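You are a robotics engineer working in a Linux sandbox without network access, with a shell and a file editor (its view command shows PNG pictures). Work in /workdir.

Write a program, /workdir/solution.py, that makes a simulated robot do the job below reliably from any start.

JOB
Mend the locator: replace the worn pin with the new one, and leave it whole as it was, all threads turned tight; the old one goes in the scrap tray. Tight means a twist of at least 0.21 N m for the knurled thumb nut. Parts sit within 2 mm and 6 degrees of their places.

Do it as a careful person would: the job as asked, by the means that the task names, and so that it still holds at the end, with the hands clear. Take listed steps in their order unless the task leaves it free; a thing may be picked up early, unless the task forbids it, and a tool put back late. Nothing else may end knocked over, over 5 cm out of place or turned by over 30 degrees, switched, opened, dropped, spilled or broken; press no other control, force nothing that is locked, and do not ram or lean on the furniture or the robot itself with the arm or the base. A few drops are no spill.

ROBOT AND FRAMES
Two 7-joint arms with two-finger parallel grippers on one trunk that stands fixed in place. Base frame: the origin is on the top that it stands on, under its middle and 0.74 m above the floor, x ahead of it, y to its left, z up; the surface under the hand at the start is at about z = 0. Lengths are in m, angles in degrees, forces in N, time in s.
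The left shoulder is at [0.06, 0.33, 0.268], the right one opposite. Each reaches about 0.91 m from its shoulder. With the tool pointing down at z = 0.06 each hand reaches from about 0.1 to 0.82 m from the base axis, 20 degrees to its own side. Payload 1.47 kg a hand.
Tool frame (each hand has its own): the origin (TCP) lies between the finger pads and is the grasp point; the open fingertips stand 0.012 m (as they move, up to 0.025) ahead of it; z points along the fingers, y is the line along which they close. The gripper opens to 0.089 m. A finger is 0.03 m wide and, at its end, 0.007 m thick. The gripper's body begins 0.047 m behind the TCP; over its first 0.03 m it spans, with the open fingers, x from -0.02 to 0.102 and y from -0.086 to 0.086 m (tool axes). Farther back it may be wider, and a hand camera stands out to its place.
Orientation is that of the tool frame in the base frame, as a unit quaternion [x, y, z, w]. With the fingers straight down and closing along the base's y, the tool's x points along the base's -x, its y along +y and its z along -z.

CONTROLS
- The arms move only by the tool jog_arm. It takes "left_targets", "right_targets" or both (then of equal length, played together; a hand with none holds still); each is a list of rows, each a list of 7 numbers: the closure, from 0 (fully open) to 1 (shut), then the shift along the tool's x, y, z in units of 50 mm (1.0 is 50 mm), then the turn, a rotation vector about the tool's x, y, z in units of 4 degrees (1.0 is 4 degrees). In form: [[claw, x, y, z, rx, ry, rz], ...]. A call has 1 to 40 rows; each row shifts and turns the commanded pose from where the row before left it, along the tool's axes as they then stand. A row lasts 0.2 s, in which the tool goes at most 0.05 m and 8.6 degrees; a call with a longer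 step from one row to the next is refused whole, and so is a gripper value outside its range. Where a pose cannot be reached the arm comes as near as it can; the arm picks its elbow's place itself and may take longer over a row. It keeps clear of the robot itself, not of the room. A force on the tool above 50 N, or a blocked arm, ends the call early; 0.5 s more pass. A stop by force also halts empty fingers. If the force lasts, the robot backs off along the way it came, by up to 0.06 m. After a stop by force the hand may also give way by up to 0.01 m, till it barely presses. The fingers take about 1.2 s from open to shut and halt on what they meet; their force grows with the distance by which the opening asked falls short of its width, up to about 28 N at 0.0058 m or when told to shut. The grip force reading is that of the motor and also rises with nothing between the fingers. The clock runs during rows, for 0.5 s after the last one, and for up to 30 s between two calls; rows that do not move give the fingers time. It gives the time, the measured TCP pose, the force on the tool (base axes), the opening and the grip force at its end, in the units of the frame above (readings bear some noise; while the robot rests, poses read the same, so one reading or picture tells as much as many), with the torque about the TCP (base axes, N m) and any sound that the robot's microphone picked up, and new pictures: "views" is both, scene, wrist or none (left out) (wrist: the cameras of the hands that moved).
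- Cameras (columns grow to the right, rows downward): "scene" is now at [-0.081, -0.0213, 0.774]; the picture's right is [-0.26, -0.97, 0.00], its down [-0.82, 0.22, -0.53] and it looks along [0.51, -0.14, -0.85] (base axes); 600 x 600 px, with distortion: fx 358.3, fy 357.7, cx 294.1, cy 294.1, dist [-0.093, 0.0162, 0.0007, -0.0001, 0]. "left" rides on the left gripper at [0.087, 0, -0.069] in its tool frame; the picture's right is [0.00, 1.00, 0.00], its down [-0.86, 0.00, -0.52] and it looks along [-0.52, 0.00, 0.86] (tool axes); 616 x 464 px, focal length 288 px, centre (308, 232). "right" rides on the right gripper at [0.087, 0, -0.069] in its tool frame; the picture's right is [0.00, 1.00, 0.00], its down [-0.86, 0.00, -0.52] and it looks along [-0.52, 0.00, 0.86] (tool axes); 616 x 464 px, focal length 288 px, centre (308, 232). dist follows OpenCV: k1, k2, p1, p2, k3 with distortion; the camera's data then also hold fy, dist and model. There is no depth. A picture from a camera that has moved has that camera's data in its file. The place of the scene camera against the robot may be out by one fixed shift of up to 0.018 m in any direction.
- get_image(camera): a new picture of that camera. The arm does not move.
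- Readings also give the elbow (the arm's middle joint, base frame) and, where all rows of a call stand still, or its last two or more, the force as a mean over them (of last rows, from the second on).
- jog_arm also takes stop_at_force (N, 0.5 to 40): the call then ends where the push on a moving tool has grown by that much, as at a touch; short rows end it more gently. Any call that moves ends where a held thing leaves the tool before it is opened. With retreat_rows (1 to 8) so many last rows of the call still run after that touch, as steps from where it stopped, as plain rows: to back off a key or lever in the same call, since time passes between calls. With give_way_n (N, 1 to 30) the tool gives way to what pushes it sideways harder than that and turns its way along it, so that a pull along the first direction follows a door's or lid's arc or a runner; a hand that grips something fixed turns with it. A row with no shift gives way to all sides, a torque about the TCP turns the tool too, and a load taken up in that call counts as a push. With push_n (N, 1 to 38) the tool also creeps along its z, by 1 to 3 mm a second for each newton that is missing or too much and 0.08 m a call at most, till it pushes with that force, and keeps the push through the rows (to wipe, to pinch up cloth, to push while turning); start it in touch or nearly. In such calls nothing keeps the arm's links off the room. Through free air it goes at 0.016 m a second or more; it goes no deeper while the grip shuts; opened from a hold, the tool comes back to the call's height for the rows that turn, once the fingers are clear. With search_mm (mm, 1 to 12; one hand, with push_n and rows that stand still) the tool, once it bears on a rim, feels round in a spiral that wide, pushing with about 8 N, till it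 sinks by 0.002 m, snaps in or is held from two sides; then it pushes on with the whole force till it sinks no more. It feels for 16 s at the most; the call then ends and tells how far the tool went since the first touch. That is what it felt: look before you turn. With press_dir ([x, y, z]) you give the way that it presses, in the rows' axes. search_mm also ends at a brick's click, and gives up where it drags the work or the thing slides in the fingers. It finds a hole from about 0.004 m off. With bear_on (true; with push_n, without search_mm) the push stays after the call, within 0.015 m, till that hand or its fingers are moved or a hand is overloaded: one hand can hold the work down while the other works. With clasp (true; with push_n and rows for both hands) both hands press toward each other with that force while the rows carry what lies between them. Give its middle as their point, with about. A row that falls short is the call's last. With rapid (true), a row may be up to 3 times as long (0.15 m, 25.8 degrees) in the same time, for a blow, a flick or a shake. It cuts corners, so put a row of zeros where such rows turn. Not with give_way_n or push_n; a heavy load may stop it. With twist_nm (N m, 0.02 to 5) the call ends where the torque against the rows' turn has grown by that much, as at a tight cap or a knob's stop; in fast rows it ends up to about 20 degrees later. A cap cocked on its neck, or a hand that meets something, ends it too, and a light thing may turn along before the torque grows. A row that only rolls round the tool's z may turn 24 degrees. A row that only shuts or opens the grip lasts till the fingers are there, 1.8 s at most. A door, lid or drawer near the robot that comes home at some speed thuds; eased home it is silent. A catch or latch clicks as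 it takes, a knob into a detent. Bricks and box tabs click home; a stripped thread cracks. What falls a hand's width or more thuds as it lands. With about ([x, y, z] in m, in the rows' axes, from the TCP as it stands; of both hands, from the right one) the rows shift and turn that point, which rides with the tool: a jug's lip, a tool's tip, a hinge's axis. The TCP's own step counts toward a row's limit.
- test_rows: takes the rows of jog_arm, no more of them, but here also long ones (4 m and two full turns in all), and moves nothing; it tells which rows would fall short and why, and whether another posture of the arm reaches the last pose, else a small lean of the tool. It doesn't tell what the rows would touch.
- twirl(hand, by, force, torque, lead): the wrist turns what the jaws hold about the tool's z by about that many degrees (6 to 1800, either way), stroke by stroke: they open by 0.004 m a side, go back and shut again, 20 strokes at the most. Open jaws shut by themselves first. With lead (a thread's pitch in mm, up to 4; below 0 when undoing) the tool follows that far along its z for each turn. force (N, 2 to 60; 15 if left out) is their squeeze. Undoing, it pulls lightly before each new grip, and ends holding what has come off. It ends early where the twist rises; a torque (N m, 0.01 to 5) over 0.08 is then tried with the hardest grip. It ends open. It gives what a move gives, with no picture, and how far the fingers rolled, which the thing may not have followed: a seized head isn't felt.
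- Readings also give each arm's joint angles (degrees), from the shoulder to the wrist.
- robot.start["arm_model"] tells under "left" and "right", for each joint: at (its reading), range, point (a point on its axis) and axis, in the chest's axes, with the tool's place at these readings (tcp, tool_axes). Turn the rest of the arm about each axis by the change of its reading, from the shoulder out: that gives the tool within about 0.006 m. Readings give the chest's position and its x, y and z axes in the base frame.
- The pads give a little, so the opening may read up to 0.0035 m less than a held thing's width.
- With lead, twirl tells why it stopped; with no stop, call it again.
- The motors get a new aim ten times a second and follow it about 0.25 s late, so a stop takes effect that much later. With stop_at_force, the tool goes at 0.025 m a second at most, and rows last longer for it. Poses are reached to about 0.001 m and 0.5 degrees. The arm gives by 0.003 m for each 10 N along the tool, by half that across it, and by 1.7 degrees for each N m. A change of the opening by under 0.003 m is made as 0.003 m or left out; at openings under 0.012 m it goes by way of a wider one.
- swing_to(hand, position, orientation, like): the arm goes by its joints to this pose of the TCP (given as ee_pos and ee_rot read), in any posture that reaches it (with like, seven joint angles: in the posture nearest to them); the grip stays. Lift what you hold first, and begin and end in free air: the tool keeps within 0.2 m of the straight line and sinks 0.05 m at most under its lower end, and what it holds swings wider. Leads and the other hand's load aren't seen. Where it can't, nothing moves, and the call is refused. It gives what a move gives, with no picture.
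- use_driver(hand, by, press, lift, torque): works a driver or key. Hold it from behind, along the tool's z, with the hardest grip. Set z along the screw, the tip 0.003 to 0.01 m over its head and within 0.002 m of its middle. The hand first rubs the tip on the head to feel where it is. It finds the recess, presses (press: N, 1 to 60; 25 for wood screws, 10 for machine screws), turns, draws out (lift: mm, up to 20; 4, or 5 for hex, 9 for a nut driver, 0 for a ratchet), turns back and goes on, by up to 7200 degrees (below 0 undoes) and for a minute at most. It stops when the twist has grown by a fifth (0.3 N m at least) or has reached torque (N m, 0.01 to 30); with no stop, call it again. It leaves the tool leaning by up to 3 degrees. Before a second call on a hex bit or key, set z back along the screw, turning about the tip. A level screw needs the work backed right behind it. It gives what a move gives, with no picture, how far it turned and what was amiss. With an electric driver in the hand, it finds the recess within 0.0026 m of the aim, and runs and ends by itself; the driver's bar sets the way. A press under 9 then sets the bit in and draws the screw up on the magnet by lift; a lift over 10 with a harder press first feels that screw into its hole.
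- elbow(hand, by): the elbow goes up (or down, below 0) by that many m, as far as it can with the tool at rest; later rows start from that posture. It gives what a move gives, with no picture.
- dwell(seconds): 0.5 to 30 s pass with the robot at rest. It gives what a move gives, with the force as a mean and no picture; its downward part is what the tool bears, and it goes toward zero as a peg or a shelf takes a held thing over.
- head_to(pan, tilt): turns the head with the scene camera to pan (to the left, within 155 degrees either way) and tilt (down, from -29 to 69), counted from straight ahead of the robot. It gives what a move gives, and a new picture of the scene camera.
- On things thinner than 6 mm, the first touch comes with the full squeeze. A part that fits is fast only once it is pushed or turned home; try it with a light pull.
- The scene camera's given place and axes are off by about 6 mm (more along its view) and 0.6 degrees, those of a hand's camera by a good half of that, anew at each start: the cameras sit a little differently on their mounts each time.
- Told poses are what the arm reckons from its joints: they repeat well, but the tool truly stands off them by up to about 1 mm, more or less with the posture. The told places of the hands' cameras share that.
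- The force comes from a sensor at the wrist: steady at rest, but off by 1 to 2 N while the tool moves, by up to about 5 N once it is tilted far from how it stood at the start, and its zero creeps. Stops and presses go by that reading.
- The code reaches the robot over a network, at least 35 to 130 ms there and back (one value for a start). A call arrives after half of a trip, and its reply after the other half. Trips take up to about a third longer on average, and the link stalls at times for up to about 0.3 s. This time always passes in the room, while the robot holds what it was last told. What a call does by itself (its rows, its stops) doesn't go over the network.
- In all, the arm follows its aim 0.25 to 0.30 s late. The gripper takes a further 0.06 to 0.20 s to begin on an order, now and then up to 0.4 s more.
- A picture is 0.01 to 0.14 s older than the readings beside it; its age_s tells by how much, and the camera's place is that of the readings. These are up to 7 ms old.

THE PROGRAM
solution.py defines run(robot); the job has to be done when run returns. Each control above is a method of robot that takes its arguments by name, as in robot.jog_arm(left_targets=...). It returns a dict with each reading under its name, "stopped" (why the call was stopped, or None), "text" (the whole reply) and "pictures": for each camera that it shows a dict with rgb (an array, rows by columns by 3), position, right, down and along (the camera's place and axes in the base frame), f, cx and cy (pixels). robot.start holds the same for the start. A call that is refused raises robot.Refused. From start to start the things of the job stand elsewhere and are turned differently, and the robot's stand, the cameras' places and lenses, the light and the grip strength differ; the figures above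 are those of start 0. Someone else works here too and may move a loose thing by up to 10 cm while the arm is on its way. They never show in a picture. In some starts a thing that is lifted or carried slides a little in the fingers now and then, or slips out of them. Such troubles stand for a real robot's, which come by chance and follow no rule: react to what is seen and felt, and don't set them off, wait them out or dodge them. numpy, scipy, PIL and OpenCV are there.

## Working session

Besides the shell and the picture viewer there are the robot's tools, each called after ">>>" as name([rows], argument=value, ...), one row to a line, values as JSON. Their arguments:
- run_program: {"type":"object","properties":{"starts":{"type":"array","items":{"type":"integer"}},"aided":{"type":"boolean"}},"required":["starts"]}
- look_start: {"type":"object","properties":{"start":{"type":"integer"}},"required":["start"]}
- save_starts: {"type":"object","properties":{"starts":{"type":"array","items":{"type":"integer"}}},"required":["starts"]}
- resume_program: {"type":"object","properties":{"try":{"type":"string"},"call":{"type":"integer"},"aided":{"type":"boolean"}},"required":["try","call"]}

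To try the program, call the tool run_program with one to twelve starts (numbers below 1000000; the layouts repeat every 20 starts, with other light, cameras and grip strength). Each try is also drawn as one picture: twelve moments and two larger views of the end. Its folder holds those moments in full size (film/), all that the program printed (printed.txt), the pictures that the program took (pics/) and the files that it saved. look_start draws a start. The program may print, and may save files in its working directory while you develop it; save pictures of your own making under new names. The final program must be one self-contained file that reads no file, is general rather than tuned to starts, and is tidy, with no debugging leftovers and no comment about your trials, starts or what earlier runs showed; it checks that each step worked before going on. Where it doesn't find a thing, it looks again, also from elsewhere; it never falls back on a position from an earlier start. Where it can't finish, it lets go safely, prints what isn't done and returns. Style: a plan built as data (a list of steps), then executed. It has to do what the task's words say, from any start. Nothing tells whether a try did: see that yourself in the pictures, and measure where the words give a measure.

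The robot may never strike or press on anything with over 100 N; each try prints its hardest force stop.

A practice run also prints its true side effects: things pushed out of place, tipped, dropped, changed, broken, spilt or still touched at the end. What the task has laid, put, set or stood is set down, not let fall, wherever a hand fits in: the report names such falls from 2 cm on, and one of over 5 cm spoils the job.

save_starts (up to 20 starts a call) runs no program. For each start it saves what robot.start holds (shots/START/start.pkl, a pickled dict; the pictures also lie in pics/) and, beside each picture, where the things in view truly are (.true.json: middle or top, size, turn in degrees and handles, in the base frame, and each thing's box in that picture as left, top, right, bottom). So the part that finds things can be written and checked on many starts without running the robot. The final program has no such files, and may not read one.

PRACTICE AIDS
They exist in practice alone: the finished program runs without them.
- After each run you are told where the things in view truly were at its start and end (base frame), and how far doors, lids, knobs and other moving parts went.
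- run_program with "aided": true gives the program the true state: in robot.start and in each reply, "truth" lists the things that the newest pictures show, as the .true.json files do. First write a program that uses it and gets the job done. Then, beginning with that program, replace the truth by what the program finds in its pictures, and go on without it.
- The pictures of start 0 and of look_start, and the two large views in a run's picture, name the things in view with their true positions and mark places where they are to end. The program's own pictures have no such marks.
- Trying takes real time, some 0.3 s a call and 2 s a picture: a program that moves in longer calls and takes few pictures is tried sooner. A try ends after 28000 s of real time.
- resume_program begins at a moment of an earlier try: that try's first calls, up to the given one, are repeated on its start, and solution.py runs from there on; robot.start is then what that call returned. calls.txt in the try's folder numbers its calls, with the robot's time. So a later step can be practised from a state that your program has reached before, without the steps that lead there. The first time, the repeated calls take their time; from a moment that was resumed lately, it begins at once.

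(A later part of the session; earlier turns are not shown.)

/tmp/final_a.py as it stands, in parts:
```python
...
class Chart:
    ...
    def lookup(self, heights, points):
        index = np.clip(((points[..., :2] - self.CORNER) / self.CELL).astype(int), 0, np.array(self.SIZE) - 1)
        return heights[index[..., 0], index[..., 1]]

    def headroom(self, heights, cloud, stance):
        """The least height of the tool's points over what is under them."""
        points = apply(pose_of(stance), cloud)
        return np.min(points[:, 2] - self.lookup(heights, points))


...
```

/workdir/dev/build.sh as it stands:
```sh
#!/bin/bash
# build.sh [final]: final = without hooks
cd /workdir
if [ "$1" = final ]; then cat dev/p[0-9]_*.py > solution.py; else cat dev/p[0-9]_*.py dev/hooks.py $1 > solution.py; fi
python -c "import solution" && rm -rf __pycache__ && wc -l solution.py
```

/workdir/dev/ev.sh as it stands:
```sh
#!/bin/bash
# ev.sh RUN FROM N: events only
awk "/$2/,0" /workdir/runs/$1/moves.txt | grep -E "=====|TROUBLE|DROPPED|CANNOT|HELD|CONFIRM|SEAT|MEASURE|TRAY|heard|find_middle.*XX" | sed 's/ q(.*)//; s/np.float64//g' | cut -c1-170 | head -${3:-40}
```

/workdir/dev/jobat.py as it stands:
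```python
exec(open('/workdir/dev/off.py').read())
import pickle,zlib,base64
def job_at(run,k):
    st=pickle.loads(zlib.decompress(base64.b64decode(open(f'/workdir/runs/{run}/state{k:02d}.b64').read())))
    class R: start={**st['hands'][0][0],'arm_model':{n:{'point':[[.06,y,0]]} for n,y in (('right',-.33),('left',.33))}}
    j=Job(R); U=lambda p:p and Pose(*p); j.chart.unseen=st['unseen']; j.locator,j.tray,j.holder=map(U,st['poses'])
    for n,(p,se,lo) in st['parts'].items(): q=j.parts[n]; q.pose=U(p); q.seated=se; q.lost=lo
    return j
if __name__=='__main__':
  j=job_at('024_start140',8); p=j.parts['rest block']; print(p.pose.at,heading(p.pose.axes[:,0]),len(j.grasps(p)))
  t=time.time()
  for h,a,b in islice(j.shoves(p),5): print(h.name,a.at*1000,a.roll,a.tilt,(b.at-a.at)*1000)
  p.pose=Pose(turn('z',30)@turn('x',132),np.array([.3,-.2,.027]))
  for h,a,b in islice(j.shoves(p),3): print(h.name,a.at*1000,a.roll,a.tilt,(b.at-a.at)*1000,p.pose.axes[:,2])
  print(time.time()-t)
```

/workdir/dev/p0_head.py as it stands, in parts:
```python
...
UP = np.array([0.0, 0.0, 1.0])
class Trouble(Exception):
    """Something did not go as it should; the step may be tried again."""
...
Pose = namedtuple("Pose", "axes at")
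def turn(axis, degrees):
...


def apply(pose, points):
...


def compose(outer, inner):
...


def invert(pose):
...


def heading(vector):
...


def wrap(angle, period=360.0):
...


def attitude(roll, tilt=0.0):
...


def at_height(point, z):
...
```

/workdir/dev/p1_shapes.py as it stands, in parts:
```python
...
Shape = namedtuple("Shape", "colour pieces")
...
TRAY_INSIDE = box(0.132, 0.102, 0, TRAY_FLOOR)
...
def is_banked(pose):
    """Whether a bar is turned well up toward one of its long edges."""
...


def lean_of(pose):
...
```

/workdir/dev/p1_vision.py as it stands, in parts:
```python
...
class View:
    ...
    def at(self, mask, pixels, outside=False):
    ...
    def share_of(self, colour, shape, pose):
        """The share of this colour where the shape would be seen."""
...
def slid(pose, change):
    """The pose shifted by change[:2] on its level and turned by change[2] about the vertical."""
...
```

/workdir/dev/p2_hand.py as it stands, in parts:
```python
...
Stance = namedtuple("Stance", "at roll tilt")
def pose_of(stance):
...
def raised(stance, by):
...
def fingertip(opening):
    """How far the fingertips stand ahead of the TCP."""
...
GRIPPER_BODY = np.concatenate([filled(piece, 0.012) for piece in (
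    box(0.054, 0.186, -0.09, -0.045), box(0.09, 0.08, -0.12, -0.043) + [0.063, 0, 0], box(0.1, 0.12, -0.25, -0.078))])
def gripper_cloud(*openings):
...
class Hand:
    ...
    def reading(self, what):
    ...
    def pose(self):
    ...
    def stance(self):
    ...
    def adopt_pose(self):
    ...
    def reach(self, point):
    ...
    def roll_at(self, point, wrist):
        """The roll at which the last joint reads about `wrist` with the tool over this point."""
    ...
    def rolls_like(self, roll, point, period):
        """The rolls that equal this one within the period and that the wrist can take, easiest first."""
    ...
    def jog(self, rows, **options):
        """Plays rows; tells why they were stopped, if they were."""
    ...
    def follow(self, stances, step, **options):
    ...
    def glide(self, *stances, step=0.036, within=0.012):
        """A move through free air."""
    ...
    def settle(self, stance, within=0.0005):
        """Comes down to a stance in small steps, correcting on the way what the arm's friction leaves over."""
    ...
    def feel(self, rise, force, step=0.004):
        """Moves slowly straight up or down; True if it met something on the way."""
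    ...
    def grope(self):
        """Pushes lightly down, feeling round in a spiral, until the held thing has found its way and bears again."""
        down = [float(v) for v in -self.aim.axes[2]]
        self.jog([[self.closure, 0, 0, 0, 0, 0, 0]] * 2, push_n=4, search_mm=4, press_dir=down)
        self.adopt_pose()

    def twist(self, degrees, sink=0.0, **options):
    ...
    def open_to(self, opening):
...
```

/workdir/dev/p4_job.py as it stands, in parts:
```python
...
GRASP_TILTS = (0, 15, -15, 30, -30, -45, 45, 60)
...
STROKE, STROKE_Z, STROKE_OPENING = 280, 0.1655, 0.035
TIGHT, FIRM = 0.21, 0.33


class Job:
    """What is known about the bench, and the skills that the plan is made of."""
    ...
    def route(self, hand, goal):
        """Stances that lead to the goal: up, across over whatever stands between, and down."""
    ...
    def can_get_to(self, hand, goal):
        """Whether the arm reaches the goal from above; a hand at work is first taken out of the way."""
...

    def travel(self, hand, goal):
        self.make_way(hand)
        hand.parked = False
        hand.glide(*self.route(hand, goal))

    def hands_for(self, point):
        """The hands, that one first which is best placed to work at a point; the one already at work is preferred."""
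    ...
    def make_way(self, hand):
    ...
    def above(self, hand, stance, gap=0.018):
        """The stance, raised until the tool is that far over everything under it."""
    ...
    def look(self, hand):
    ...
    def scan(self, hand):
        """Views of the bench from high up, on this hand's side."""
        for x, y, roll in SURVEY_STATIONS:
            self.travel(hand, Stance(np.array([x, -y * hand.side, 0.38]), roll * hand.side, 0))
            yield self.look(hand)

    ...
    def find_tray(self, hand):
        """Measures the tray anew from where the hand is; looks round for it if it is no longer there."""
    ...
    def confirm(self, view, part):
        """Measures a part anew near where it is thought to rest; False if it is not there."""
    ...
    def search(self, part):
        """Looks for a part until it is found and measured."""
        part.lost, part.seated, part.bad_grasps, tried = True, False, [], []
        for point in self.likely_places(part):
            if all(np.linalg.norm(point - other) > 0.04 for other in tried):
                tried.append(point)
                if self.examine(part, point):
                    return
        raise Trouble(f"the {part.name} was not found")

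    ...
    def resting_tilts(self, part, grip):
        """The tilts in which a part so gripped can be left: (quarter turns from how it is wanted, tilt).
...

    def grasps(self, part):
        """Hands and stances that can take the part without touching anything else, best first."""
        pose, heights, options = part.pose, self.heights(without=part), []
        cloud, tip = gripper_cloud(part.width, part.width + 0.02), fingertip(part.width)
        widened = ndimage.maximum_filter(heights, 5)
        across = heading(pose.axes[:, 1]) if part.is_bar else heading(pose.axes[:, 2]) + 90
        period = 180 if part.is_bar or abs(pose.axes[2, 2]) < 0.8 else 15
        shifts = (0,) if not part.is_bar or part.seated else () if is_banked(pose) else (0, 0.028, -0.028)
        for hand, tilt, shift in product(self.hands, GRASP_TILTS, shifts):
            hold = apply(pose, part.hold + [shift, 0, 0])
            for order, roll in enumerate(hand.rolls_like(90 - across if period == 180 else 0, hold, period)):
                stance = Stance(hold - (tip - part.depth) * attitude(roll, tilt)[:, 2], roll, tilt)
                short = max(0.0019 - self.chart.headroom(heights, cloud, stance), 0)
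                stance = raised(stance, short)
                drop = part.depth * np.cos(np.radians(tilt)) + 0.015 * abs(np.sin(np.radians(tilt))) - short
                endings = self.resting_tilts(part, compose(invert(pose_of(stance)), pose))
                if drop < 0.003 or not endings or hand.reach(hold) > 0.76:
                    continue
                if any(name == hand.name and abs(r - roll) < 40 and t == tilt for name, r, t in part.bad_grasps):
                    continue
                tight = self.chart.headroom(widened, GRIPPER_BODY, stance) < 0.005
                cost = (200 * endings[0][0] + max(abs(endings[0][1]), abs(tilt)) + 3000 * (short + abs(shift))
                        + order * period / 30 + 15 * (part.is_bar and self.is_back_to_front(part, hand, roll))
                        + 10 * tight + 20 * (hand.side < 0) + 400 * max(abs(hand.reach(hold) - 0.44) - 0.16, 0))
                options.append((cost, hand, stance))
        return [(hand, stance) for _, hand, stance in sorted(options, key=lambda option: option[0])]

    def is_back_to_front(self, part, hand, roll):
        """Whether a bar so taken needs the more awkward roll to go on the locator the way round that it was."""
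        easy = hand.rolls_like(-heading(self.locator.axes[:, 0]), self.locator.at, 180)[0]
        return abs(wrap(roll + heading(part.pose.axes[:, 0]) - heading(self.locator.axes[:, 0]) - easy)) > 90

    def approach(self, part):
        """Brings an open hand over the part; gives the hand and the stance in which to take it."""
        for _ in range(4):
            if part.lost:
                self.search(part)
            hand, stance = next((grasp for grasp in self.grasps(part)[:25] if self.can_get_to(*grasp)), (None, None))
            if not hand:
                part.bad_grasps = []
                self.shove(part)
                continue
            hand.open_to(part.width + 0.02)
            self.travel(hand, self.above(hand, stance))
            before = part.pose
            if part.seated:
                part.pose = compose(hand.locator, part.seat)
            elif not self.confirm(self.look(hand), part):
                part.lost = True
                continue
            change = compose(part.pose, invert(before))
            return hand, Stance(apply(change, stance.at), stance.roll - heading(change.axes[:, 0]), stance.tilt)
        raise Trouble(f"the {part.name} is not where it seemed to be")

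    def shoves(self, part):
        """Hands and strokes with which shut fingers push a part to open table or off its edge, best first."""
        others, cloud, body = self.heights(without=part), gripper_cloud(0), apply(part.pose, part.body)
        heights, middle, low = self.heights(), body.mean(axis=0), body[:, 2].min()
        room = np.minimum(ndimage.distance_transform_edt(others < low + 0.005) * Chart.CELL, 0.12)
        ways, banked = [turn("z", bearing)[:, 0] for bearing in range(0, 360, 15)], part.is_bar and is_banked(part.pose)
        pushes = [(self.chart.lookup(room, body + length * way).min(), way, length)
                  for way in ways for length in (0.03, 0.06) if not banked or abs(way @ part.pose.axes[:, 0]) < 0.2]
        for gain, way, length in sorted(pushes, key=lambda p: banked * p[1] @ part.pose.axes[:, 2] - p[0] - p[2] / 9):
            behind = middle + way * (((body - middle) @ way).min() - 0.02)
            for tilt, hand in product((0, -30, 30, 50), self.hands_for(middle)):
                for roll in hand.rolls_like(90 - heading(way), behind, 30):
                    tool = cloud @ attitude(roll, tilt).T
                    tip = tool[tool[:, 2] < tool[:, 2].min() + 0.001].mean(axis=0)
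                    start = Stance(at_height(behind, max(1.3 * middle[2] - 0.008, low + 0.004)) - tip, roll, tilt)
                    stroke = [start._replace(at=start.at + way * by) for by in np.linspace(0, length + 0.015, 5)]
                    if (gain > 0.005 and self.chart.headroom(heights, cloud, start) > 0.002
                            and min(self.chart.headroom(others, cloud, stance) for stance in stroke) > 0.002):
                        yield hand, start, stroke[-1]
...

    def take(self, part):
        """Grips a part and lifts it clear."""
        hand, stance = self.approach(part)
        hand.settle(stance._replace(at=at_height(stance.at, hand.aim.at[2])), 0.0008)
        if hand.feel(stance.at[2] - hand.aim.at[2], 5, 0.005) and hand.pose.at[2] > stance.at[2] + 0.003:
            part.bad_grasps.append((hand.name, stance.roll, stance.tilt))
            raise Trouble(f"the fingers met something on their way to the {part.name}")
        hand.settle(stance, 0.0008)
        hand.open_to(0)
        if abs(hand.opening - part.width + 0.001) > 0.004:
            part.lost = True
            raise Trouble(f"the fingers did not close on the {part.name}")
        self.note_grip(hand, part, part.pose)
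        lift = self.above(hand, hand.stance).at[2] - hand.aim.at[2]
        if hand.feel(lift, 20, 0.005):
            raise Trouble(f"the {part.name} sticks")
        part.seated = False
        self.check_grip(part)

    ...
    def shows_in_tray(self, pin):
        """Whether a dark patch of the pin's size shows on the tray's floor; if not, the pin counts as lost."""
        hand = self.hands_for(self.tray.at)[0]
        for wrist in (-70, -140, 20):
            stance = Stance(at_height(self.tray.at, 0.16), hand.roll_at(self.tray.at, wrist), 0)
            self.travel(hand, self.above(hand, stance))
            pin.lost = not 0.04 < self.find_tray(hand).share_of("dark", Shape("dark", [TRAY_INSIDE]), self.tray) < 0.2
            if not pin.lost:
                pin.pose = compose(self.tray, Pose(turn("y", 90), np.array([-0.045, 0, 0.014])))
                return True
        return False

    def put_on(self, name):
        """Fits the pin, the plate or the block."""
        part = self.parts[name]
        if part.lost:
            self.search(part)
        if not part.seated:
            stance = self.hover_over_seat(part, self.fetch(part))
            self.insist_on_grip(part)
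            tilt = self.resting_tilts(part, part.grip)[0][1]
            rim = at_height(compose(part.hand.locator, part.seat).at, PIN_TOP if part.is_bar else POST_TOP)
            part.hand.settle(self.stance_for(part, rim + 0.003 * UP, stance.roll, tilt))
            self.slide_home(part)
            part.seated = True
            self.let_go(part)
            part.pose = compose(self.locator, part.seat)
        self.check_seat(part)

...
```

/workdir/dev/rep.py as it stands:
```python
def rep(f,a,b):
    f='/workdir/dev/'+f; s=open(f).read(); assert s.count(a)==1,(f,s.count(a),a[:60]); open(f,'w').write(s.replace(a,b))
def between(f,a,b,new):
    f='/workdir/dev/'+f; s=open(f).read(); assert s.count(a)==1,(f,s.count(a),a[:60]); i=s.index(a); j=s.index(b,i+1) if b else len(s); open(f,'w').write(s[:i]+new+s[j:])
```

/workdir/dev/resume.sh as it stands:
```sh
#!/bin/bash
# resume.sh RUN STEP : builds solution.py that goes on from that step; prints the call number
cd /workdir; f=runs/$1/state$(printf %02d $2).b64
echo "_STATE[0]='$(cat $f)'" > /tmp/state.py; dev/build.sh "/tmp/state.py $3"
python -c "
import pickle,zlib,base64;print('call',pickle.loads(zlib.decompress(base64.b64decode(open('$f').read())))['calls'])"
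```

```bash
cd /workdir; for s in 137 144 147 148; do grep -B3 -m1 "TROUBLE no hand" runs/026_start$s/moves.txt | grep -v VIEW | cut -c1-200 | tail -3;  grep "MEASURE" runs/026_start$s/moves.txt | tail -1 | cut -c1-200; ls runs/026_start$s/state* | tail -1; done; dev/ev.sh 026_start142 "DROPPED first nut" 8; grep -B3 "fell short" runs/026_start142/moves.txt | cut -c1-200
```

```text
[585] TRAY True 0.85 (342.0 -210.2 -0.0) yaw90.1 up(0.00 0.00 1.00)
[585] MEASURE first nut (311.2 -214.4 14.0) (0 4 22 25 35) 0.69 (312.6 -210.0 6.1) yaw-111.8 up(-0.22 -0.70 0.68) ERR(0.6 1.7 -0.7) yaw40.2 ttilt180
[585] TROUBLE no hand can get at the first nut
[749] MEASURE first nut (309.8 -217.6 7.5) (0 4 22 25 35) 0.66 (303.7 -211.9 6.1) yaw-53.7 up(0.49 -0.54 0.68) ERR(-1.9 1.2 -0.7) yaw-81.7 ttilt180
runs/026_start137/state09.b64
[542] travel<views_round<examine r (372.3 -37.2 129.9) r11.5 t-0.0 F(-0.3 -0.7 0.5) T0.01 w0.0 q(136 -24 -90 133 -32 52 -102)  
[542] MEASURE new pin (373.3 -35.8 10.0) (0 8) 0.90 (385.1 -76.9 12.4) yaw-72.7 up(-0.30 0.95 -0.06) ERR(-0.3 -0.1 0.8) yaw-89.7 ttilt94
[542] TROUBLE no hand can get at the new pin
[698] MEASURE new pin (372.3 -35.9 10.0) (0 8) 0.92 (385.2 -76.7 12.4) yaw-72.5 up(-0.30 0.95 -0.06) ERR(-0.3 0.1 0.8) yaw-89.5 ttilt94
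runs/026_start144/state06.b64
[231] TRAY True 0.81 (292.9 -264.0 0.0) yaw80.6 up(0.00 0.00 1.00)
[231] MEASURE first nut (318.3 -232.2 10.5) (0 4) 0.70 (315.1 -223.5 6.1) yaw-79.6 up(0.26 -0.68 0.68) ERR(-1.5 1.4 -0.8) yaw17.4 ttilt180
[231] TROUBLE no hand can get at the first nut
[389] MEASURE first nut (317.4 -230.9 10.5) (0 4) 0.73 (312.5 -225.0 6.1) yaw-50.2 up(0.50 -0.54 0.68) ERR(-2.0 1.2 -0.7) yaw46.8 ttilt180
runs/026_start147/state01.b64
[399] TRAY True 0.68 (324.4 -332.8 -0.0) yaw105.3 up(0.00 0.00 1.00)
[399] MEASURE rest block (333.6 -302.8 17.4) (0 4) 0.79 (334.9 -303.3 20.0) yaw-74.5 up(0.08 -0.28 0.96) ERR(-0.2 0.6 -0.5) yaw-0.5 ttilt17
[399] TROUBLE no hand can get at the rest block
[603] MEASURE rest block (340.2 -314.0 17.4) (0 4) 0.83 (334.9 -303.3 19.6) yaw-74.5 up(0.07 -0.28 0.96) ERR(-0.3 0.6 -0.9) yaw-0.5 ttilt17
runs/026_start148/state03.b64
[582] DROPPED first nut (284 108 212) travel<start_nut<screw_on
[582] TROUBLE (induced) drop of first nut
[594] MEASURE first nut (284.9 149.9 104.0) (0 30 116 132 138 142) None
[617] MEASURE first nut (233.7 144.8 14.0) (0 14 30 116 132) 0.20 (275.7 142.4 146.0) yaw110.0 up(0.94 0.34 0.00) ERR(228.2 106.5 134.0) yaw-39.0 ttilt47
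[631] MEASURE first nut (351.8 169.2 14.0) (0 14) None
[643] MEASURE first nut (284.6 108.0 0.0) (0 14 30 116 132 138 142) 0.20 (291.7 141.5 152.0) yaw-135.5 up(-0.70 0.71 0.00) ERR(229.4 108.9 140.0) yaw75.5 ttilt47
[680] MEASURE first nut (316.1 227.5 14.0) (0 14 30 116 132) 0.16 (271.8 153.5 146.0) yaw51.6 up(0.78 -0.62 -0.00) ERR(222.8 108.9 134.0) yaw82.6 ttilt47
[694] MEASURE first nut (163.9 243.2 14.0) (0) None
[1725] MEASURE first nut (284.6 108.0 0.0) (0 14 30 116 132 138 142) None
[1733] park<make_way<travel l (278.5 481.3 357.5) r-114.7 t0.1 F(-0.3 0.6 -0.6) T0.00 w31.6 q(45 -66 -36 127 -36 110 -51)  
[1737] travel<scan<likely_places r (448.5 -364.2 376.0) r-178.5 t0.1 F(1.8 0.5 -0.9) T0.00 w8.0 q(103 -67 -49 104 -54 120 47)  
[1737] TROUBLE the right arm fell short of its aim
```

```bash
cd /workdir; cat > /tmp/drag.py <<'E'

def _drag(self,name,force,way,length=.04):
    part=self.parts[name]; hand=self.hands[0]; way=np.array(way,float)
    def tr():
        v=self.look(hand); key={'worn pin':'worn','new pin':'new pin'}.get(name,name.split()[1])
        t=min([t for t in v.truth if key in t['name']],key=lambda t:np.linalg.norm((np.array(t['centre'])-hand.aim.at)[:2]))
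        y=[np.round(np.array(t['centre'])*1000) for t in v.truth if 'tray' in t['name']]
        return np.array(t['centre']),t['yaw'],t.get('tilt'),y
    hand.open_to(0); top=apply(part.pose,part.corners); mid=top.mean(axis=0)
    st=Stance(at_height(mid,top[:,2].max()+fingertip(0)+.004),hand.roll_at(mid,-70),0)
    self.travel(hand,raised(st,.04)); a=tr()
    hand.glide(st._replace(at=at_height(a[0],st.at[2]+.005))); hand.feel(-.03,3); z=hand.pose.at[2]
    hand.follow([hand.stance]*3+[hand.stance._replace(at=hand.aim.at+way*length)],.004,push_n=force); F=hand.reading('force'); hand.adopt_pose(); z2=hand.pose.at[2]
    hand.glide(raised(hand.stance,.05)); b=tr()
    print(name,force,'moved',np.round((b[0]-a[0])*1000),'yaw',round(b[1]-a[1]),b[2],'F',F,'z %.1f %.1f'%(z*1e3,z2*1e3),a[3],b[3])
    part.pose=Pose(part.pose.axes,part.pose.at+(b[0]-a[0]))
def run(robot):
    job=Job(robot)
    for name,force,way in (('first nut',4,(1,0,0)),('first nut',8,(-1,0,0)),('keeper plate',8,(1,0,0)),('keeper plate',16,(-1,0,0)),('rest block',10,(1,0,0)),('rest block',25,(-1,0,0)),('worn pin',5,(0,1,0)),('worn pin',5,(1,0,0))):
        _drag(job,name,force,way,.04 if 'pin' not in name else .02)
E
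dev/resume.sh 026_start152 6 /tmp/drag.py
```

```text
1636 solution.py
call 259
```

>>> resume_program(try="026_start152", call=259, aided=true)

```text
start 152: the program crashed; ended at 478 s after 28 calls; force stops 0; side effects: none; picture: runs/027_start152/film.png
truly, at the start (base frame, m): new pin middle [0.29, 0.2, 0.053], turned -90.0 degrees; blue keeper plate middle [0.235, 0.0, 0.11], turned -90.0 degrees; black rest block middle [0.235, 0.0, 0.127], turned -90.0 degrees; knurled thumb nut middle [0.235, 0.042, 0.141], turned -90.0 degrees; knurled thumb nut middle [0.235, -0.042, 0.141], turned -90.0 degrees; worn pin middle [0.235, 0.0, 0.124], turned -90.0 degrees; loc scrap top [0.316, -0.292, 0.004], turned -65.0 degrees; leaflet middle [0.538, -0.029, 0.133], turned -96.0 degrees; scrap tray middle [0.316, -0.292, 0.018], turned -65.0 degrees
truly, at the end (base frame, m): new pin middle [0.29, 0.2, 0.053], turned -90.0 degrees; blue keeper plate middle [0.525, -0.503, 0.006], turned -87.0 degrees; black rest block middle [0.293, -0.551, 0.011], turned -90.0 degrees; knurled thumb nut middle [0.364, -0.442, 0.009], turned -148.0 degrees; knurled thumb nut middle [0.275, -0.197, 0.009], turned -72.0 degrees; worn pin middle [0.327, -0.294, 0.013], turned -161.0 degrees; loc scrap top [0.322, -0.297, 0.004], turned -69.0 degrees; scrap tray middle [0.322, -0.297, 0.018], turned -69.0 degrees
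first nut 4 moved [27.  1.  0.] yaw 2 0 F [-0.9  1.3  4.6] z 42.4 43.7 [array([ 316., -292.,   18.])] [array([ 322., -297.,   18.])]
first nut 8 moved [-37.   1.   0.] yaw 0 0 F [ 3.2 -1.8  7.1] z 42.5 42.4 [array([ 322., -297.,   18.])] [array([ 322., -297.,   18.])]
keeper plate 8 moved [39. -1.  0.] yaw -1 0 F [-4.  -0.4  9.4] z 36.4 36.4 [array([ 322., -297.,   18.])] [array([ 322., -297.,   18.])]
Traceback (most recent call last):
  File "solution.py", line 1636, in run
    _drag(job,name,force,way,.04 if 'pin' not in name else .02)
    ~~~~~^^^^^^^^^^^^^^^^^^^^^^^^^^^^^^^^^^^^^^^^^^^^^^^^^^^^^^
  File "solution.py", line 1630, in _drag
    hand.glide(raised(hand.stance,.05)); b=tr()
    ~~~~~~~~~~^^^^^^^^^^^^^^^^^^^^^^^^^
  File "solution.py", line 613, in glide
    raise Trouble(f"the {self.name} arm fell short of its aim")
<run_path>.Trouble: the right arm fell short of its aim
```

```bash
cd /workdir; tail -14 runs/027_start152/moves.txt | cut -c1-180; tail -3 runs/027_start152/calls.txt | cut -c1-300
```

```text
[461] travel<run<<module> r (403.7 -545.3 76.2) r141.7 t-0.5 F(-0.5 -0.4 -0.4) T-0.01 w0.0 q(-12 4 -20 141 1 36 -71)  
[461] VIEW 5 tr<run<<module>
[462] run<<module> r (403.3 -544.9 41.2) r141.6 t-0.5 F(0.1 -0.5 -0.2) T-0.01 w0.0 q(-12 9 -19 142 5 30 -74)  
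[463] feel<run<<module> r (403.6 -544.6 36.4) r141.6 t-0.6 F(-0.3 -0.2 -0.1) T0.00 w0.0 q(-13 10 -19 142 6 29 -74) stopped in row 3 (right hand): t 
[467] run<<module> r (443.2 -546.1 36.4) r141.7 t-0.3 F(-4.0 -0.4 9.4) T0.02 w0.0 q(-12 15 -17 135 8 31 -73)  
[468] run<<module> r (443.0 -544.4 83.0) r141.6 t-0.6 F(0.2 -0.4 -0.1) T-0.01 w0.0 q(-11 8 -18 134 3 39 -70)  
[468] VIEW 6 tr<run<<module>
[471] travel<run<<module> r (446.2 -543.6 77.0) r138.9 t0.0 F(-0.1 -0.3 -0.1) T0.00 w0.0 q(-11 9 -18 134 5 38 -73)  
[471] VIEW 7 tr<run<<module>
[472] run<<module> r (484.9 -522.1 41.1) r138.9 t-0.1 F(-0.2 -0.2 -0.6) T0.00 w0.0 q(-9 18 -15 129 8 34 -71)  
[474] feel<run<<module> r (485.2 -521.6 24.6) r138.9 t0.0 F(-0.5 0.0 -0.2) T-0.01 w0.0 q(-10 20 -14 129 9 31 -72) stopped in row 7 (right hand): t 
[477] run<<module> r (456.1 -523.9 24.5) r138.4 t0.6 F(9.6 0.3 15.4) T0.07 w0.0 q(-11 16 -14 136 9 26 -74)  
[478] run<<module> r (446.0 -522.5 62.0) r139.0 t-0.1 F(-0.1 -0.1 -0.3) T-0.02 w0.0 q(-10 10 -16 135 6 36 -72)  
[478] TROUBLE the right arm fell short of its aim
285 473.6 s jog_arm
286 476.8 s jog_arm
287 477.8 s jog_arm
```

```bash
cd /workdir; cat > /tmp/e.py <<'E'
exec(open('/workdir/dev/rep.py').read())
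between('p4_job.py','    def grasps(self','    def is_back_to_front','''    def grasps(self, part, pose):
        """The ways to take a part that lies in this pose without touching anything else, best first."""
        heights, options, tip = self.heights(without=part), [], fingertip(part.width)
        widened = ndimage.maximum_filter(heights, 5)
        clouds = {gap: gripper_cloud(part.width, part.width + gap) for gap in (0.02, 0.009)}
        square = 90 - heading(pose.axes[:, 1]) if part.is_bar else -heading(pose.axes[:, 2])
        is_round = not part.is_bar and abs(pose.axes[2, 2]) > 0.8
        period = 15 if is_round or part.is_nut else 180
        shifts = (0,) if not part.is_bar or part.seated else () if is_banked(pose) else (0, 0.028, -0.028)
        for hand, tilt, shift in product(self.hands, GRASP_TILTS, shifts):
            hold = apply(pose, part.hold + [shift, 0, 0])
            for order, roll in enumerate(hand.rolls_like(0 if is_round else square, hold, period)):
                stance = Stance(hold - (tip - part.depth) * attitude(roll, tilt)[:, 2], roll, tilt)
                shorts = {gap: max(0.0019 - self.chart.headroom(heights, clouds[gap], stance), 0) for gap in clouds}
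                gap = min(shorts, key=shorts.get)
                stance = raised(stance, shorts[gap])
                drop = part.depth * np.cos(np.radians(tilt)) + 0.015 * abs(np.sin(np.radians(tilt))) - shorts[gap]
                endings = self.resting_tilts(part, compose(invert(pose_of(stance)), pose))
                if drop < 0.003 or not endings or hand.reach(hold) > 0.76:
                    continue
                if any(name == hand.name and abs(r - roll) < 40 and t == tilt for name, r, t in part.bad_grasps):
                    continue
                cost = (200 * endings[0][0] + max(abs(endings[0][1]), abs(tilt)) + 3000 * (shorts[gap] + abs(shift))
                        + order * period / 30 + 15 * (part.is_bar and self.is_back_to_front(part, hand, roll))
                        + 10 * (self.chart.headroom(widened, GRIPPER_BODY, stance) < 0.005) + 20 * (gap < 0.02)
                        + 20 * (hand.side < 0) + 400 * max(abs(hand.reach(hold) - 0.44) - 0.16, 0)
                        + 30 * (not is_round) * abs(wrap(roll - square, 180)))
                options.append((cost, Grasp(hand, stance, part.width + gap)))
        return [grasp for _, grasp in sorted(options, key=lambda option: option[0])]

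''')
between('p4_job.py','    def approach(self','    def take(self','''    def approach(self, part):
        """Brings an open hand over the part; gives the hand and the stance in which to take it."""
        for _ in range(4):
            if part.lost:
                self.search(part)
            grasps = (grasp for grasp in self.grasps(part, part.pose)[:25] if self.can_get_to(grasp.hand, grasp.stance))
            hand, stance, opening = next(grasps, Grasp(None, None, None))
            if not hand:
                self.draw_out(part)
                continue
            hand.open_to(opening)
            self.travel(hand, self.above(hand, stance))
            before = part.pose
            if part.seated:
                part.pose = compose(hand.locator, part.seat)
            elif not self.confirm(self.look(hand), part):
                part.lost = True
                continue
            change = compose(part.pose, invert(before))
            return hand, Stance(apply(change, stance.at), stance.roll - heading(change.axes[:, 0]), stance.tilt)
        raise Trouble(f"the {part.name} is not where it seemed to be")

    def freeing_shifts(self, part):
        """Short shifts that bring a part to where it can be taken, or that tip a bar off its edge."""
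        heights, body = self.heights(without=part), apply(part.pose, part.body)
        if part.is_bar and is_banked(part.pose):
            yield from (length * turn("z", heading(part.pose.axes[:, 2]))[:, 0] for length in (-0.045, 0.045))
        for length, bearing in product((0.02, 0.04, 0.07), range(0, 360, 30)):
            shift = length * turn("z", bearing)[:, 0]
            clashes = [np.sum(self.chart.lookup(heights, body + share * shift) > body[:, 2] + 0.005)
                       for share in np.linspace(0, 1, 5)]
            if max(clashes) == clashes[0] and self.grasps(part, slid(part.pose, shift)):
                yield shift

    def drags(self, part):
        """Hands, stances and shifts with which shut fingertips on a part can free it and touch nothing else."""
        heights, cloud = self.heights(without=part), gripper_cloud(0)
        middle = apply(part.pose, part.body.mean(axis=0))
        for shift in self.freeing_shifts(part):
            for tilt, hand in product((0, -25, 25, 45), self.hands_for(middle)):
                for roll in hand.rolls_like(0, middle, 30):
                    tool = cloud @ attitude(roll, tilt).T
                    tip = tool[tool[:, 2] < tool[:, 2].min() + 0.001].mean(axis=0)
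                    stroke = [Stance(middle - tip + share * shift, roll, tilt) for share in np.linspace(0, 1, 5)]
                    if min(self.chart.headroom(heights, cloud, stance) for stance in stroke) > 0:
                        yield hand, stroke[0], shift

    def draw_out(self, part):
        """Drags a part that cannot be taken where and as it lies. It has to be looked for afterwards."""
        is_lying = part.pose.at[2] < 0.06 and not (part.is_pin and lean_of(part.pose) < 10)
        drags = (drag for drag in islice(self.drags(part), 25 * is_lying) if self.can_get_to(*drag[:2]))
        hand, stance, shift = next(drags, (None, None, None))
        if hand:
            hand.open_to(0)
            self.travel(hand, self.above(hand, stance))
            if hand.feel(stance.at[2] - hand.aim.at[2] - 0.003, 3):
                hand.drag(shift)
        part.lost, part.bad_grasps = not part.seated, []
        if not hand:
            raise Trouble(f"no hand can get at the {part.name}")

''')
rep('p4_job.py','''TIGHT, FIRM = 0.21, 0.33
''','''TIGHT, FIRM = 0.21, 0.33

Grasp = namedtuple("Grasp", "hand stance opening")
''')
rep('p2_hand.py','''        down = [float(v) for v in -self.aim.axes[2]]
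        self.jog([[self.closure, 0, 0, 0, 0, 0, 0]] * 2, push_n=4, search_mm=4, press_dir=down)
        self.adopt_pose()
''','''        self.jog([[self.closure, 0, 0, 0, 0, 0, 0]] * 2, push_n=4, search_mm=4, press_dir=(-self.aim.axes[2]).tolist())
        self.adopt_pose()

    def drag(self, shift):
        """Presses the fingertips down on what they touch, draws it along and lifts off."""
        stances = [self.stance] * 3 + [self.stance._replace(at=self.aim.at + shift)]
        self.follow(stances, 0.004, push_n=10, press_dir=(-self.aim.axes[2]).tolist())
        self.follow([raised(self.stance, 0.04)], 0.01)
        self.adopt_pose()
''')
rep('p4_job.py','''        hand.settle(stance._replace(at=at_height(stance.at, hand.aim.at[2])), 0.0008)
        if hand.feel(stance.at[2] - hand.aim.at[2], 5, 0.005) and hand.pose.at[2] > stance.at[2] + 0.003:
            part.bad_grasps.append((hand.name, stance.roll, stance.tilt))
''','''        part.bad_grasps.append((hand.name, stance.roll, stance.tilt))
        hand.settle(stance._replace(at=at_height(stance.at, hand.aim.at[2])), 0.0008)
        if hand.feel(stance.at[2] - hand.aim.at[2], 5, 0.005) and hand.pose.at[2] > stance.at[2] + 0.003:
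''')
rep('p4_job.py','part.lost, part.seated, part.bad_grasps, tried = True, False, [], []','part.lost, part.seated, tried = True, False, []')
between('p4_job.py','            pin.lost = not 0.04 <','    def put_on','''            if 0.04 < self.find_tray(hand).share_of("dark", Shape("dark", [TRAY_INSIDE]), self.tray) < 0.2:
                return True
        pin.lost = True
        return False

''')
rep('p4_job.py','''    def travel(self, hand, goal):
        self.make_way(hand)
        hand.parked = False
        hand.glide(*self.route(hand, goal))
''','''    def travel(self, hand, goal, within=0.012):
        self.make_way(hand)
        hand.parked = False
        hand.glide(*self.route(hand, goal), within=within)
''')
rep('p4_job.py','roll * hand.side, 0))','roll * hand.side, 0), within=0.05)')
E
python /tmp/e.py; dev/build.sh; cat > /tmp/b.py <<'E'
__name__='x'
exec(open('/workdir/dev/jobat.py').read())
def P(at,up=None,yaw=0):
    if up is None: return Pose(turn('z',yaw),np.array(at)/1000)
    up=np.array(up,float); up/=np.linalg.norm(up); x=turn('z',yaw)[:,0]; x=x-up*(x@up) if abs(up[2])>.9 else np.cross(np.cross(up,UP),up); x/=np.linalg.norm(x)
    return Pose(np.c_[x,np.cross(up,x),up],np.array(at)/1000)
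for run,k,name,pose in (('026_start137',9,'first nut',P((312.6,-210,6.1),(-.22,-.7,.68))),('026_start144',6,'new pin',P((385,-76.9,12.4),(-.3,.95,-.06))),('026_start147',1,'first nut',P((315.1,-223.5,6.1),(.26,-.68,.68))),('026_start148',3,'rest block',P((334.9,-303.3,20),(.08,-.28,.96),-74.5)),('024_start140',8,'rest block',P((457,-59,0),None,147))):
    j=job_at(run,k); p=j.parts[name]; p.pose=pose; p.seated=False; p.lost=False; t=time.time()
    g=j.grasps(p,pose); print(run,len(g),[(x.hand.name,round(x.stance.roll),x.stance.tilt,round(x.opening-p.width,3)) for x in g[:3]],'%.1fs'%(time.time()-t))
    print('   ',[(h.name,round(s.roll),s.tilt,np.round(d*1000)) for h,s,d in islice(j.drags(p),3)],'%.1fs'%(time.time()-t))
E
python /tmp/b.py
```

```text
1629 solution.py
026_start137 12 [('right', 2, 0, 0.02), ('right', 182, 0, 0.02), ('left', 2, 0, 0.02)] 0.2s
    [('right', 90, 0, array([ 0., 20.,  0.])), ('right', 60, 0, array([ 0., 20.,  0.])), ('right', 120, 0, array([ 0., 20.,  0.]))] 0.4s
026_start144 0 [] 0.0s
    [] 0.3s
026_start147 141 [('right', 69, 15, 0.009), ('right', 69, 30, 0.009), ('right', 249, -15, 0.009)] 0.2s
    [('right', 120, 0, array([-17.,  10.,   0.])), ('right', 30, 0, array([-17.,  10.,   0.])), ('right', 150, 0, array([-17.,  10.,   0.]))] 0.4s
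026_start148 15 [('right', 254, 0, 0.009), ('right', 74, 0, 0.009), ('right', 254, 15, 0.009)] 0.0s
    [('right', 120, 0, array([-17.,  10.,   0.])), ('right', 90, 0, array([-17.,  10.,   0.])), ('right', 60, 0, array([-17.,  10.,   0.]))] 0.1s
024_start140 0 [] 0.0s
    [('right', 0, -25, array([ -0., -20.,   0.])), ('left', -30, -25, array([ -0., -20.,   0.])), ('left', 0, -25, array([ -0., -20.,   0.]))] 0.6s
```

```bash
cd /workdir && cat dev/build.sh && wc -l dev/p*.py && cat dev/p0_head.py dev/p1_shapes.py
```

```text
#!/bin/bash
# build.sh [final]: final = without hooks
cd /workdir
if [ "$1" = final ]; then cat dev/p[0-9]_*.py > solution.py; else cat dev/p[0-9]_*.py dev/hooks.py $1 > solution.py; fi
python -c "import solution" && rm -rf __pycache__ && wc -l solution.py
   57 dev/p0_head.py
  102 dev/p1_shapes.py
  316 dev/p1_vision.py
  197 dev/p2_hand.py
   57 dev/p3_chart.py
  749 dev/p4_job.py
   49 dev/p5_plan.py
   11 dev/pick.py
 1538 total
"""Mend the locator: swap its worn pin for the new one and screw it together again.

Lengths are in metres, angles in degrees, forces in newtons. A hand's attitude is a roll about the
vertical and then a tilt about the line along which the fingers close (above 0: camera side up).
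"""
from collections import namedtuple
from itertools import islice, product

import cv2
import numpy as np
from scipy import ndimage
from scipy.optimize import approx_fprime, least_squares
from scipy.spatial.transform import Rotation

UP = np.array([0.0, 0.0, 1.0])


class Trouble(Exception):
    """Something did not go as it should; the step may be tried again."""


# ---------------------------------------------------------------- geometry

Pose = namedtuple("Pose", "axes at")


def turn(axis, degrees):
    return Rotation.from_euler(axis, degrees, degrees=True).as_matrix()


def apply(pose, points):
    return np.asarray(points) @ pose.axes.T + pose.at


def compose(outer, inner):
    return Pose(outer.axes @ inner.axes, apply(outer, inner.at))


def invert(pose):
    return Pose(pose.axes.T, -pose.axes.T @ pose.at)


def heading(vector):
    return np.degrees(np.arctan2(vector[1], vector[0]))


def wrap(angle, period=360.0):
    return (angle + period / 2) % period - period / 2


def attitude(roll, tilt=0.0):
    return turn("y", 180) @ turn("z", roll) @ turn("y", tilt)


def at_height(point, z):
    return np.array([point[0], point[1], z])



# ---------------------------------------------------------------- the things of the job

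# A shape is a colour and convex pieces, in a frame with its origin under the middle and x along its length.
Shape = namedtuple("Shape", "colour pieces")


def box(length, width, bottom, top):
    return np.array(list(product((-length / 2, length / 2), (-width / 2, width / 2), (bottom, top))))


def drum(*rings):
    """A round piece from rings (radius, height)."""
    around = np.linspace(0, 2 * np.pi, 24, endpoint=False)
    return np.array([(r * np.cos(a), r * np.sin(a), z) for r, z in rings for a in around])


def filled(piece, spacing):
    """Points all through a piece of eight corners."""
    points = piece.reshape(2, 2, 2, 3)
    for axis in range(3):
        first, last = np.split(points, 2, axis)
        shares = np.linspace(0, 1, 2 + int(np.linalg.norm(last - first, axis=-1).max() / spacing))
        points = np.concatenate([first + share * (last - first) for share in shares], axis)
    return points.reshape(-1, 3)


def placed(x, y, z, yaw=0.0):
    return Pose(turn("z", yaw), np.array([x, y, z], float))


STUD, STUD_TOP, POST_TOP, PIN_TOP = 0.042, 0.142, 0.104, 0.169
PITCH, THREAD_START = 0.00125, 0.1396
TRAY_FLOOR, HOLDER_FLOOR = 0.004, 0.008

NUT = Shape("brass", [drum((0.014, 0.006), (0.014, 0.018)), drum((0.008, 0), (0.008, 0.006))])
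PLATE = Shape("blue", [box(0.124, 0.050, 0, 0.012)])
BLOCK = Shape("grey", [box(0.116, 0.042, 0, 0.016), drum((0.0155, 0.016), (0.0155, 0.022))])
PIN_PIECES = [drum((0.008, 0.025), (0.008, 0.075), (0.006, 0.084), (0.003, 0.090)),
              drum((0.011, 0.020), (0.011, 0.025)), drum((0.006, 0), (0.006, 0.020))]
NEW_PIN, WORN_PIN = Shape("brass", PIN_PIECES), Shape("dark", PIN_PIECES)
TRAY = Shape("red", [np.r_[box(0.150, 0.108, 0.03, 0.035), box(0.138, 0.120, 0.03, 0.035), box(0.138, 0.108, 0, 0)]])
TRAY_INSIDE = box(0.132, 0.102, 0, TRAY_FLOOR)
HOLDER = drum((0.032, 0), (0.032, 0.028))
FIXTURE = [box(0.150, 0.100, 0, 0.014), box(0.112, 0.070, 0, 0.030), box(0.110, 0.034, 0, POST_TOP)] + [
    drum((0.004, POST_TOP), (0.004, STUD_TOP)) + [x, 0, 0] for x in (-STUD, STUD)]
ROBOT = [drum((0.055, 0), (0.055, 0.6)), box(0.15, 0.07, 0, 0.16)] + [
    drum((0.07, 0), (0.07, 0.36)) + [0.06, y, 0] for y in (-0.33, 0.33)]

NUT_SEATS = [placed(-STUD, 0, 0.132), placed(STUD, 0, 0.132)]
BLOCK_SEAT, PLATE_SEAT, PIN_SEAT = placed(0, 0, 0.116), placed(0, 0, POST_TOP), placed(0, 0, 0.079)
NUT_PAIR = Shape("brass", [apply(seat, NUT.pieces[0]) for seat in NUT_SEATS])

BAR_PROPS = [(lean, 0) for lean in (20, 40, 90, 140, 160)] + [(0, bank) for bank in (25, 55, 90, 132, 155)]
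PIN_PROPS = [(lean, 0) for lean in (25, 50, 72, 112, 135)]


class Part:
    """A loose part: jaws `width` apart hold it at `hold` over its foot, their tips `depth` beyond that.

    It can rest at any of `leans` from upright. A sight of it counts if the share `clarity` of its outline fits.
    `pose` is where it was last seen or left. While `hand` holds it, `grip` is its pose in the tool frame.
    """

    def __init__(self, name, shape, seat, width, hold, depth, leans, clarity):
        self.name, self.shape, self.seat = name, shape, seat
        self.width, self.hold, self.depth = width, np.array([0, 0, hold]), depth
        self.leans, self.clarity = leans, clarity
        self.corners = np.concatenate(shape.pieces)
        self.body = filled(np.array(list(product(*zip(self.corners.min(axis=0), self.corners.max(axis=0))))), 0.008)
        self.is_bar, self.is_pin, self.is_nut = width > 0.04, shape.pieces is PIN_PIECES, shape is NUT
        self.flat = [(lean, 0) for lean in leans if lean != 90 or not self.is_bar]
        self.propped = BAR_PROPS if self.is_bar else PIN_PROPS if self.is_pin else []
        self.pose = self.hand = self.grip = None
        self.seated, self.lost, self.bad_grasps = shape is not NEW_PIN, False, []

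    def rests(self, level, slants):
        """Poses, but for their place, in which it touches a level. A slant is a lean and a turn about its length."""
        for lean, bank in slants:
            for yaw in range(0, 360 if lean % 180 or bank else 180 if self.is_bar else 1, 12):
                axes = turn("z", yaw) @ turn("y", lean) @ turn("x", bank)
                yield Pose(axes, UP * (level - (self.corners @ axes.T)[:, 2].min()))


def new_parts():
    return {part.name: part for part in (
        Part("first nut", NUT, NUT_SEATS[0], 0.028, 0.012, 0.009, (0, 47, 90, 180), 0.5),
        Part("second nut", NUT, NUT_SEATS[1], 0.028, 0.012, 0.009, (0, 47, 90, 180), 0.5),
        Part("rest block", BLOCK, BLOCK_SEAT, 0.042, 0.008, 0.0055, (0, 90, 180), 0.5),
        Part("keeper plate", PLATE, PLATE_SEAT, 0.050, 0.006, 0.004, (0, 90), 0.55),
        Part("worn pin", WORN_PIN, PIN_SEAT, 0.016, 0.064, 0.012, (0, 93.3), 0.3),
        Part("new pin", NEW_PIN, PIN_SEAT, 0.016, 0.060, 0.015, (0, 93.3), 0.35))}


def is_banked(pose):
    """Whether a bar is turned well up toward one of its long edges."""
    return abs(pose.axes[2, 1]) > 0.6


def lean_of(pose):
    return np.degrees(np.arccos(np.clip(pose.axes[2, 2], -1, 1)))
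```

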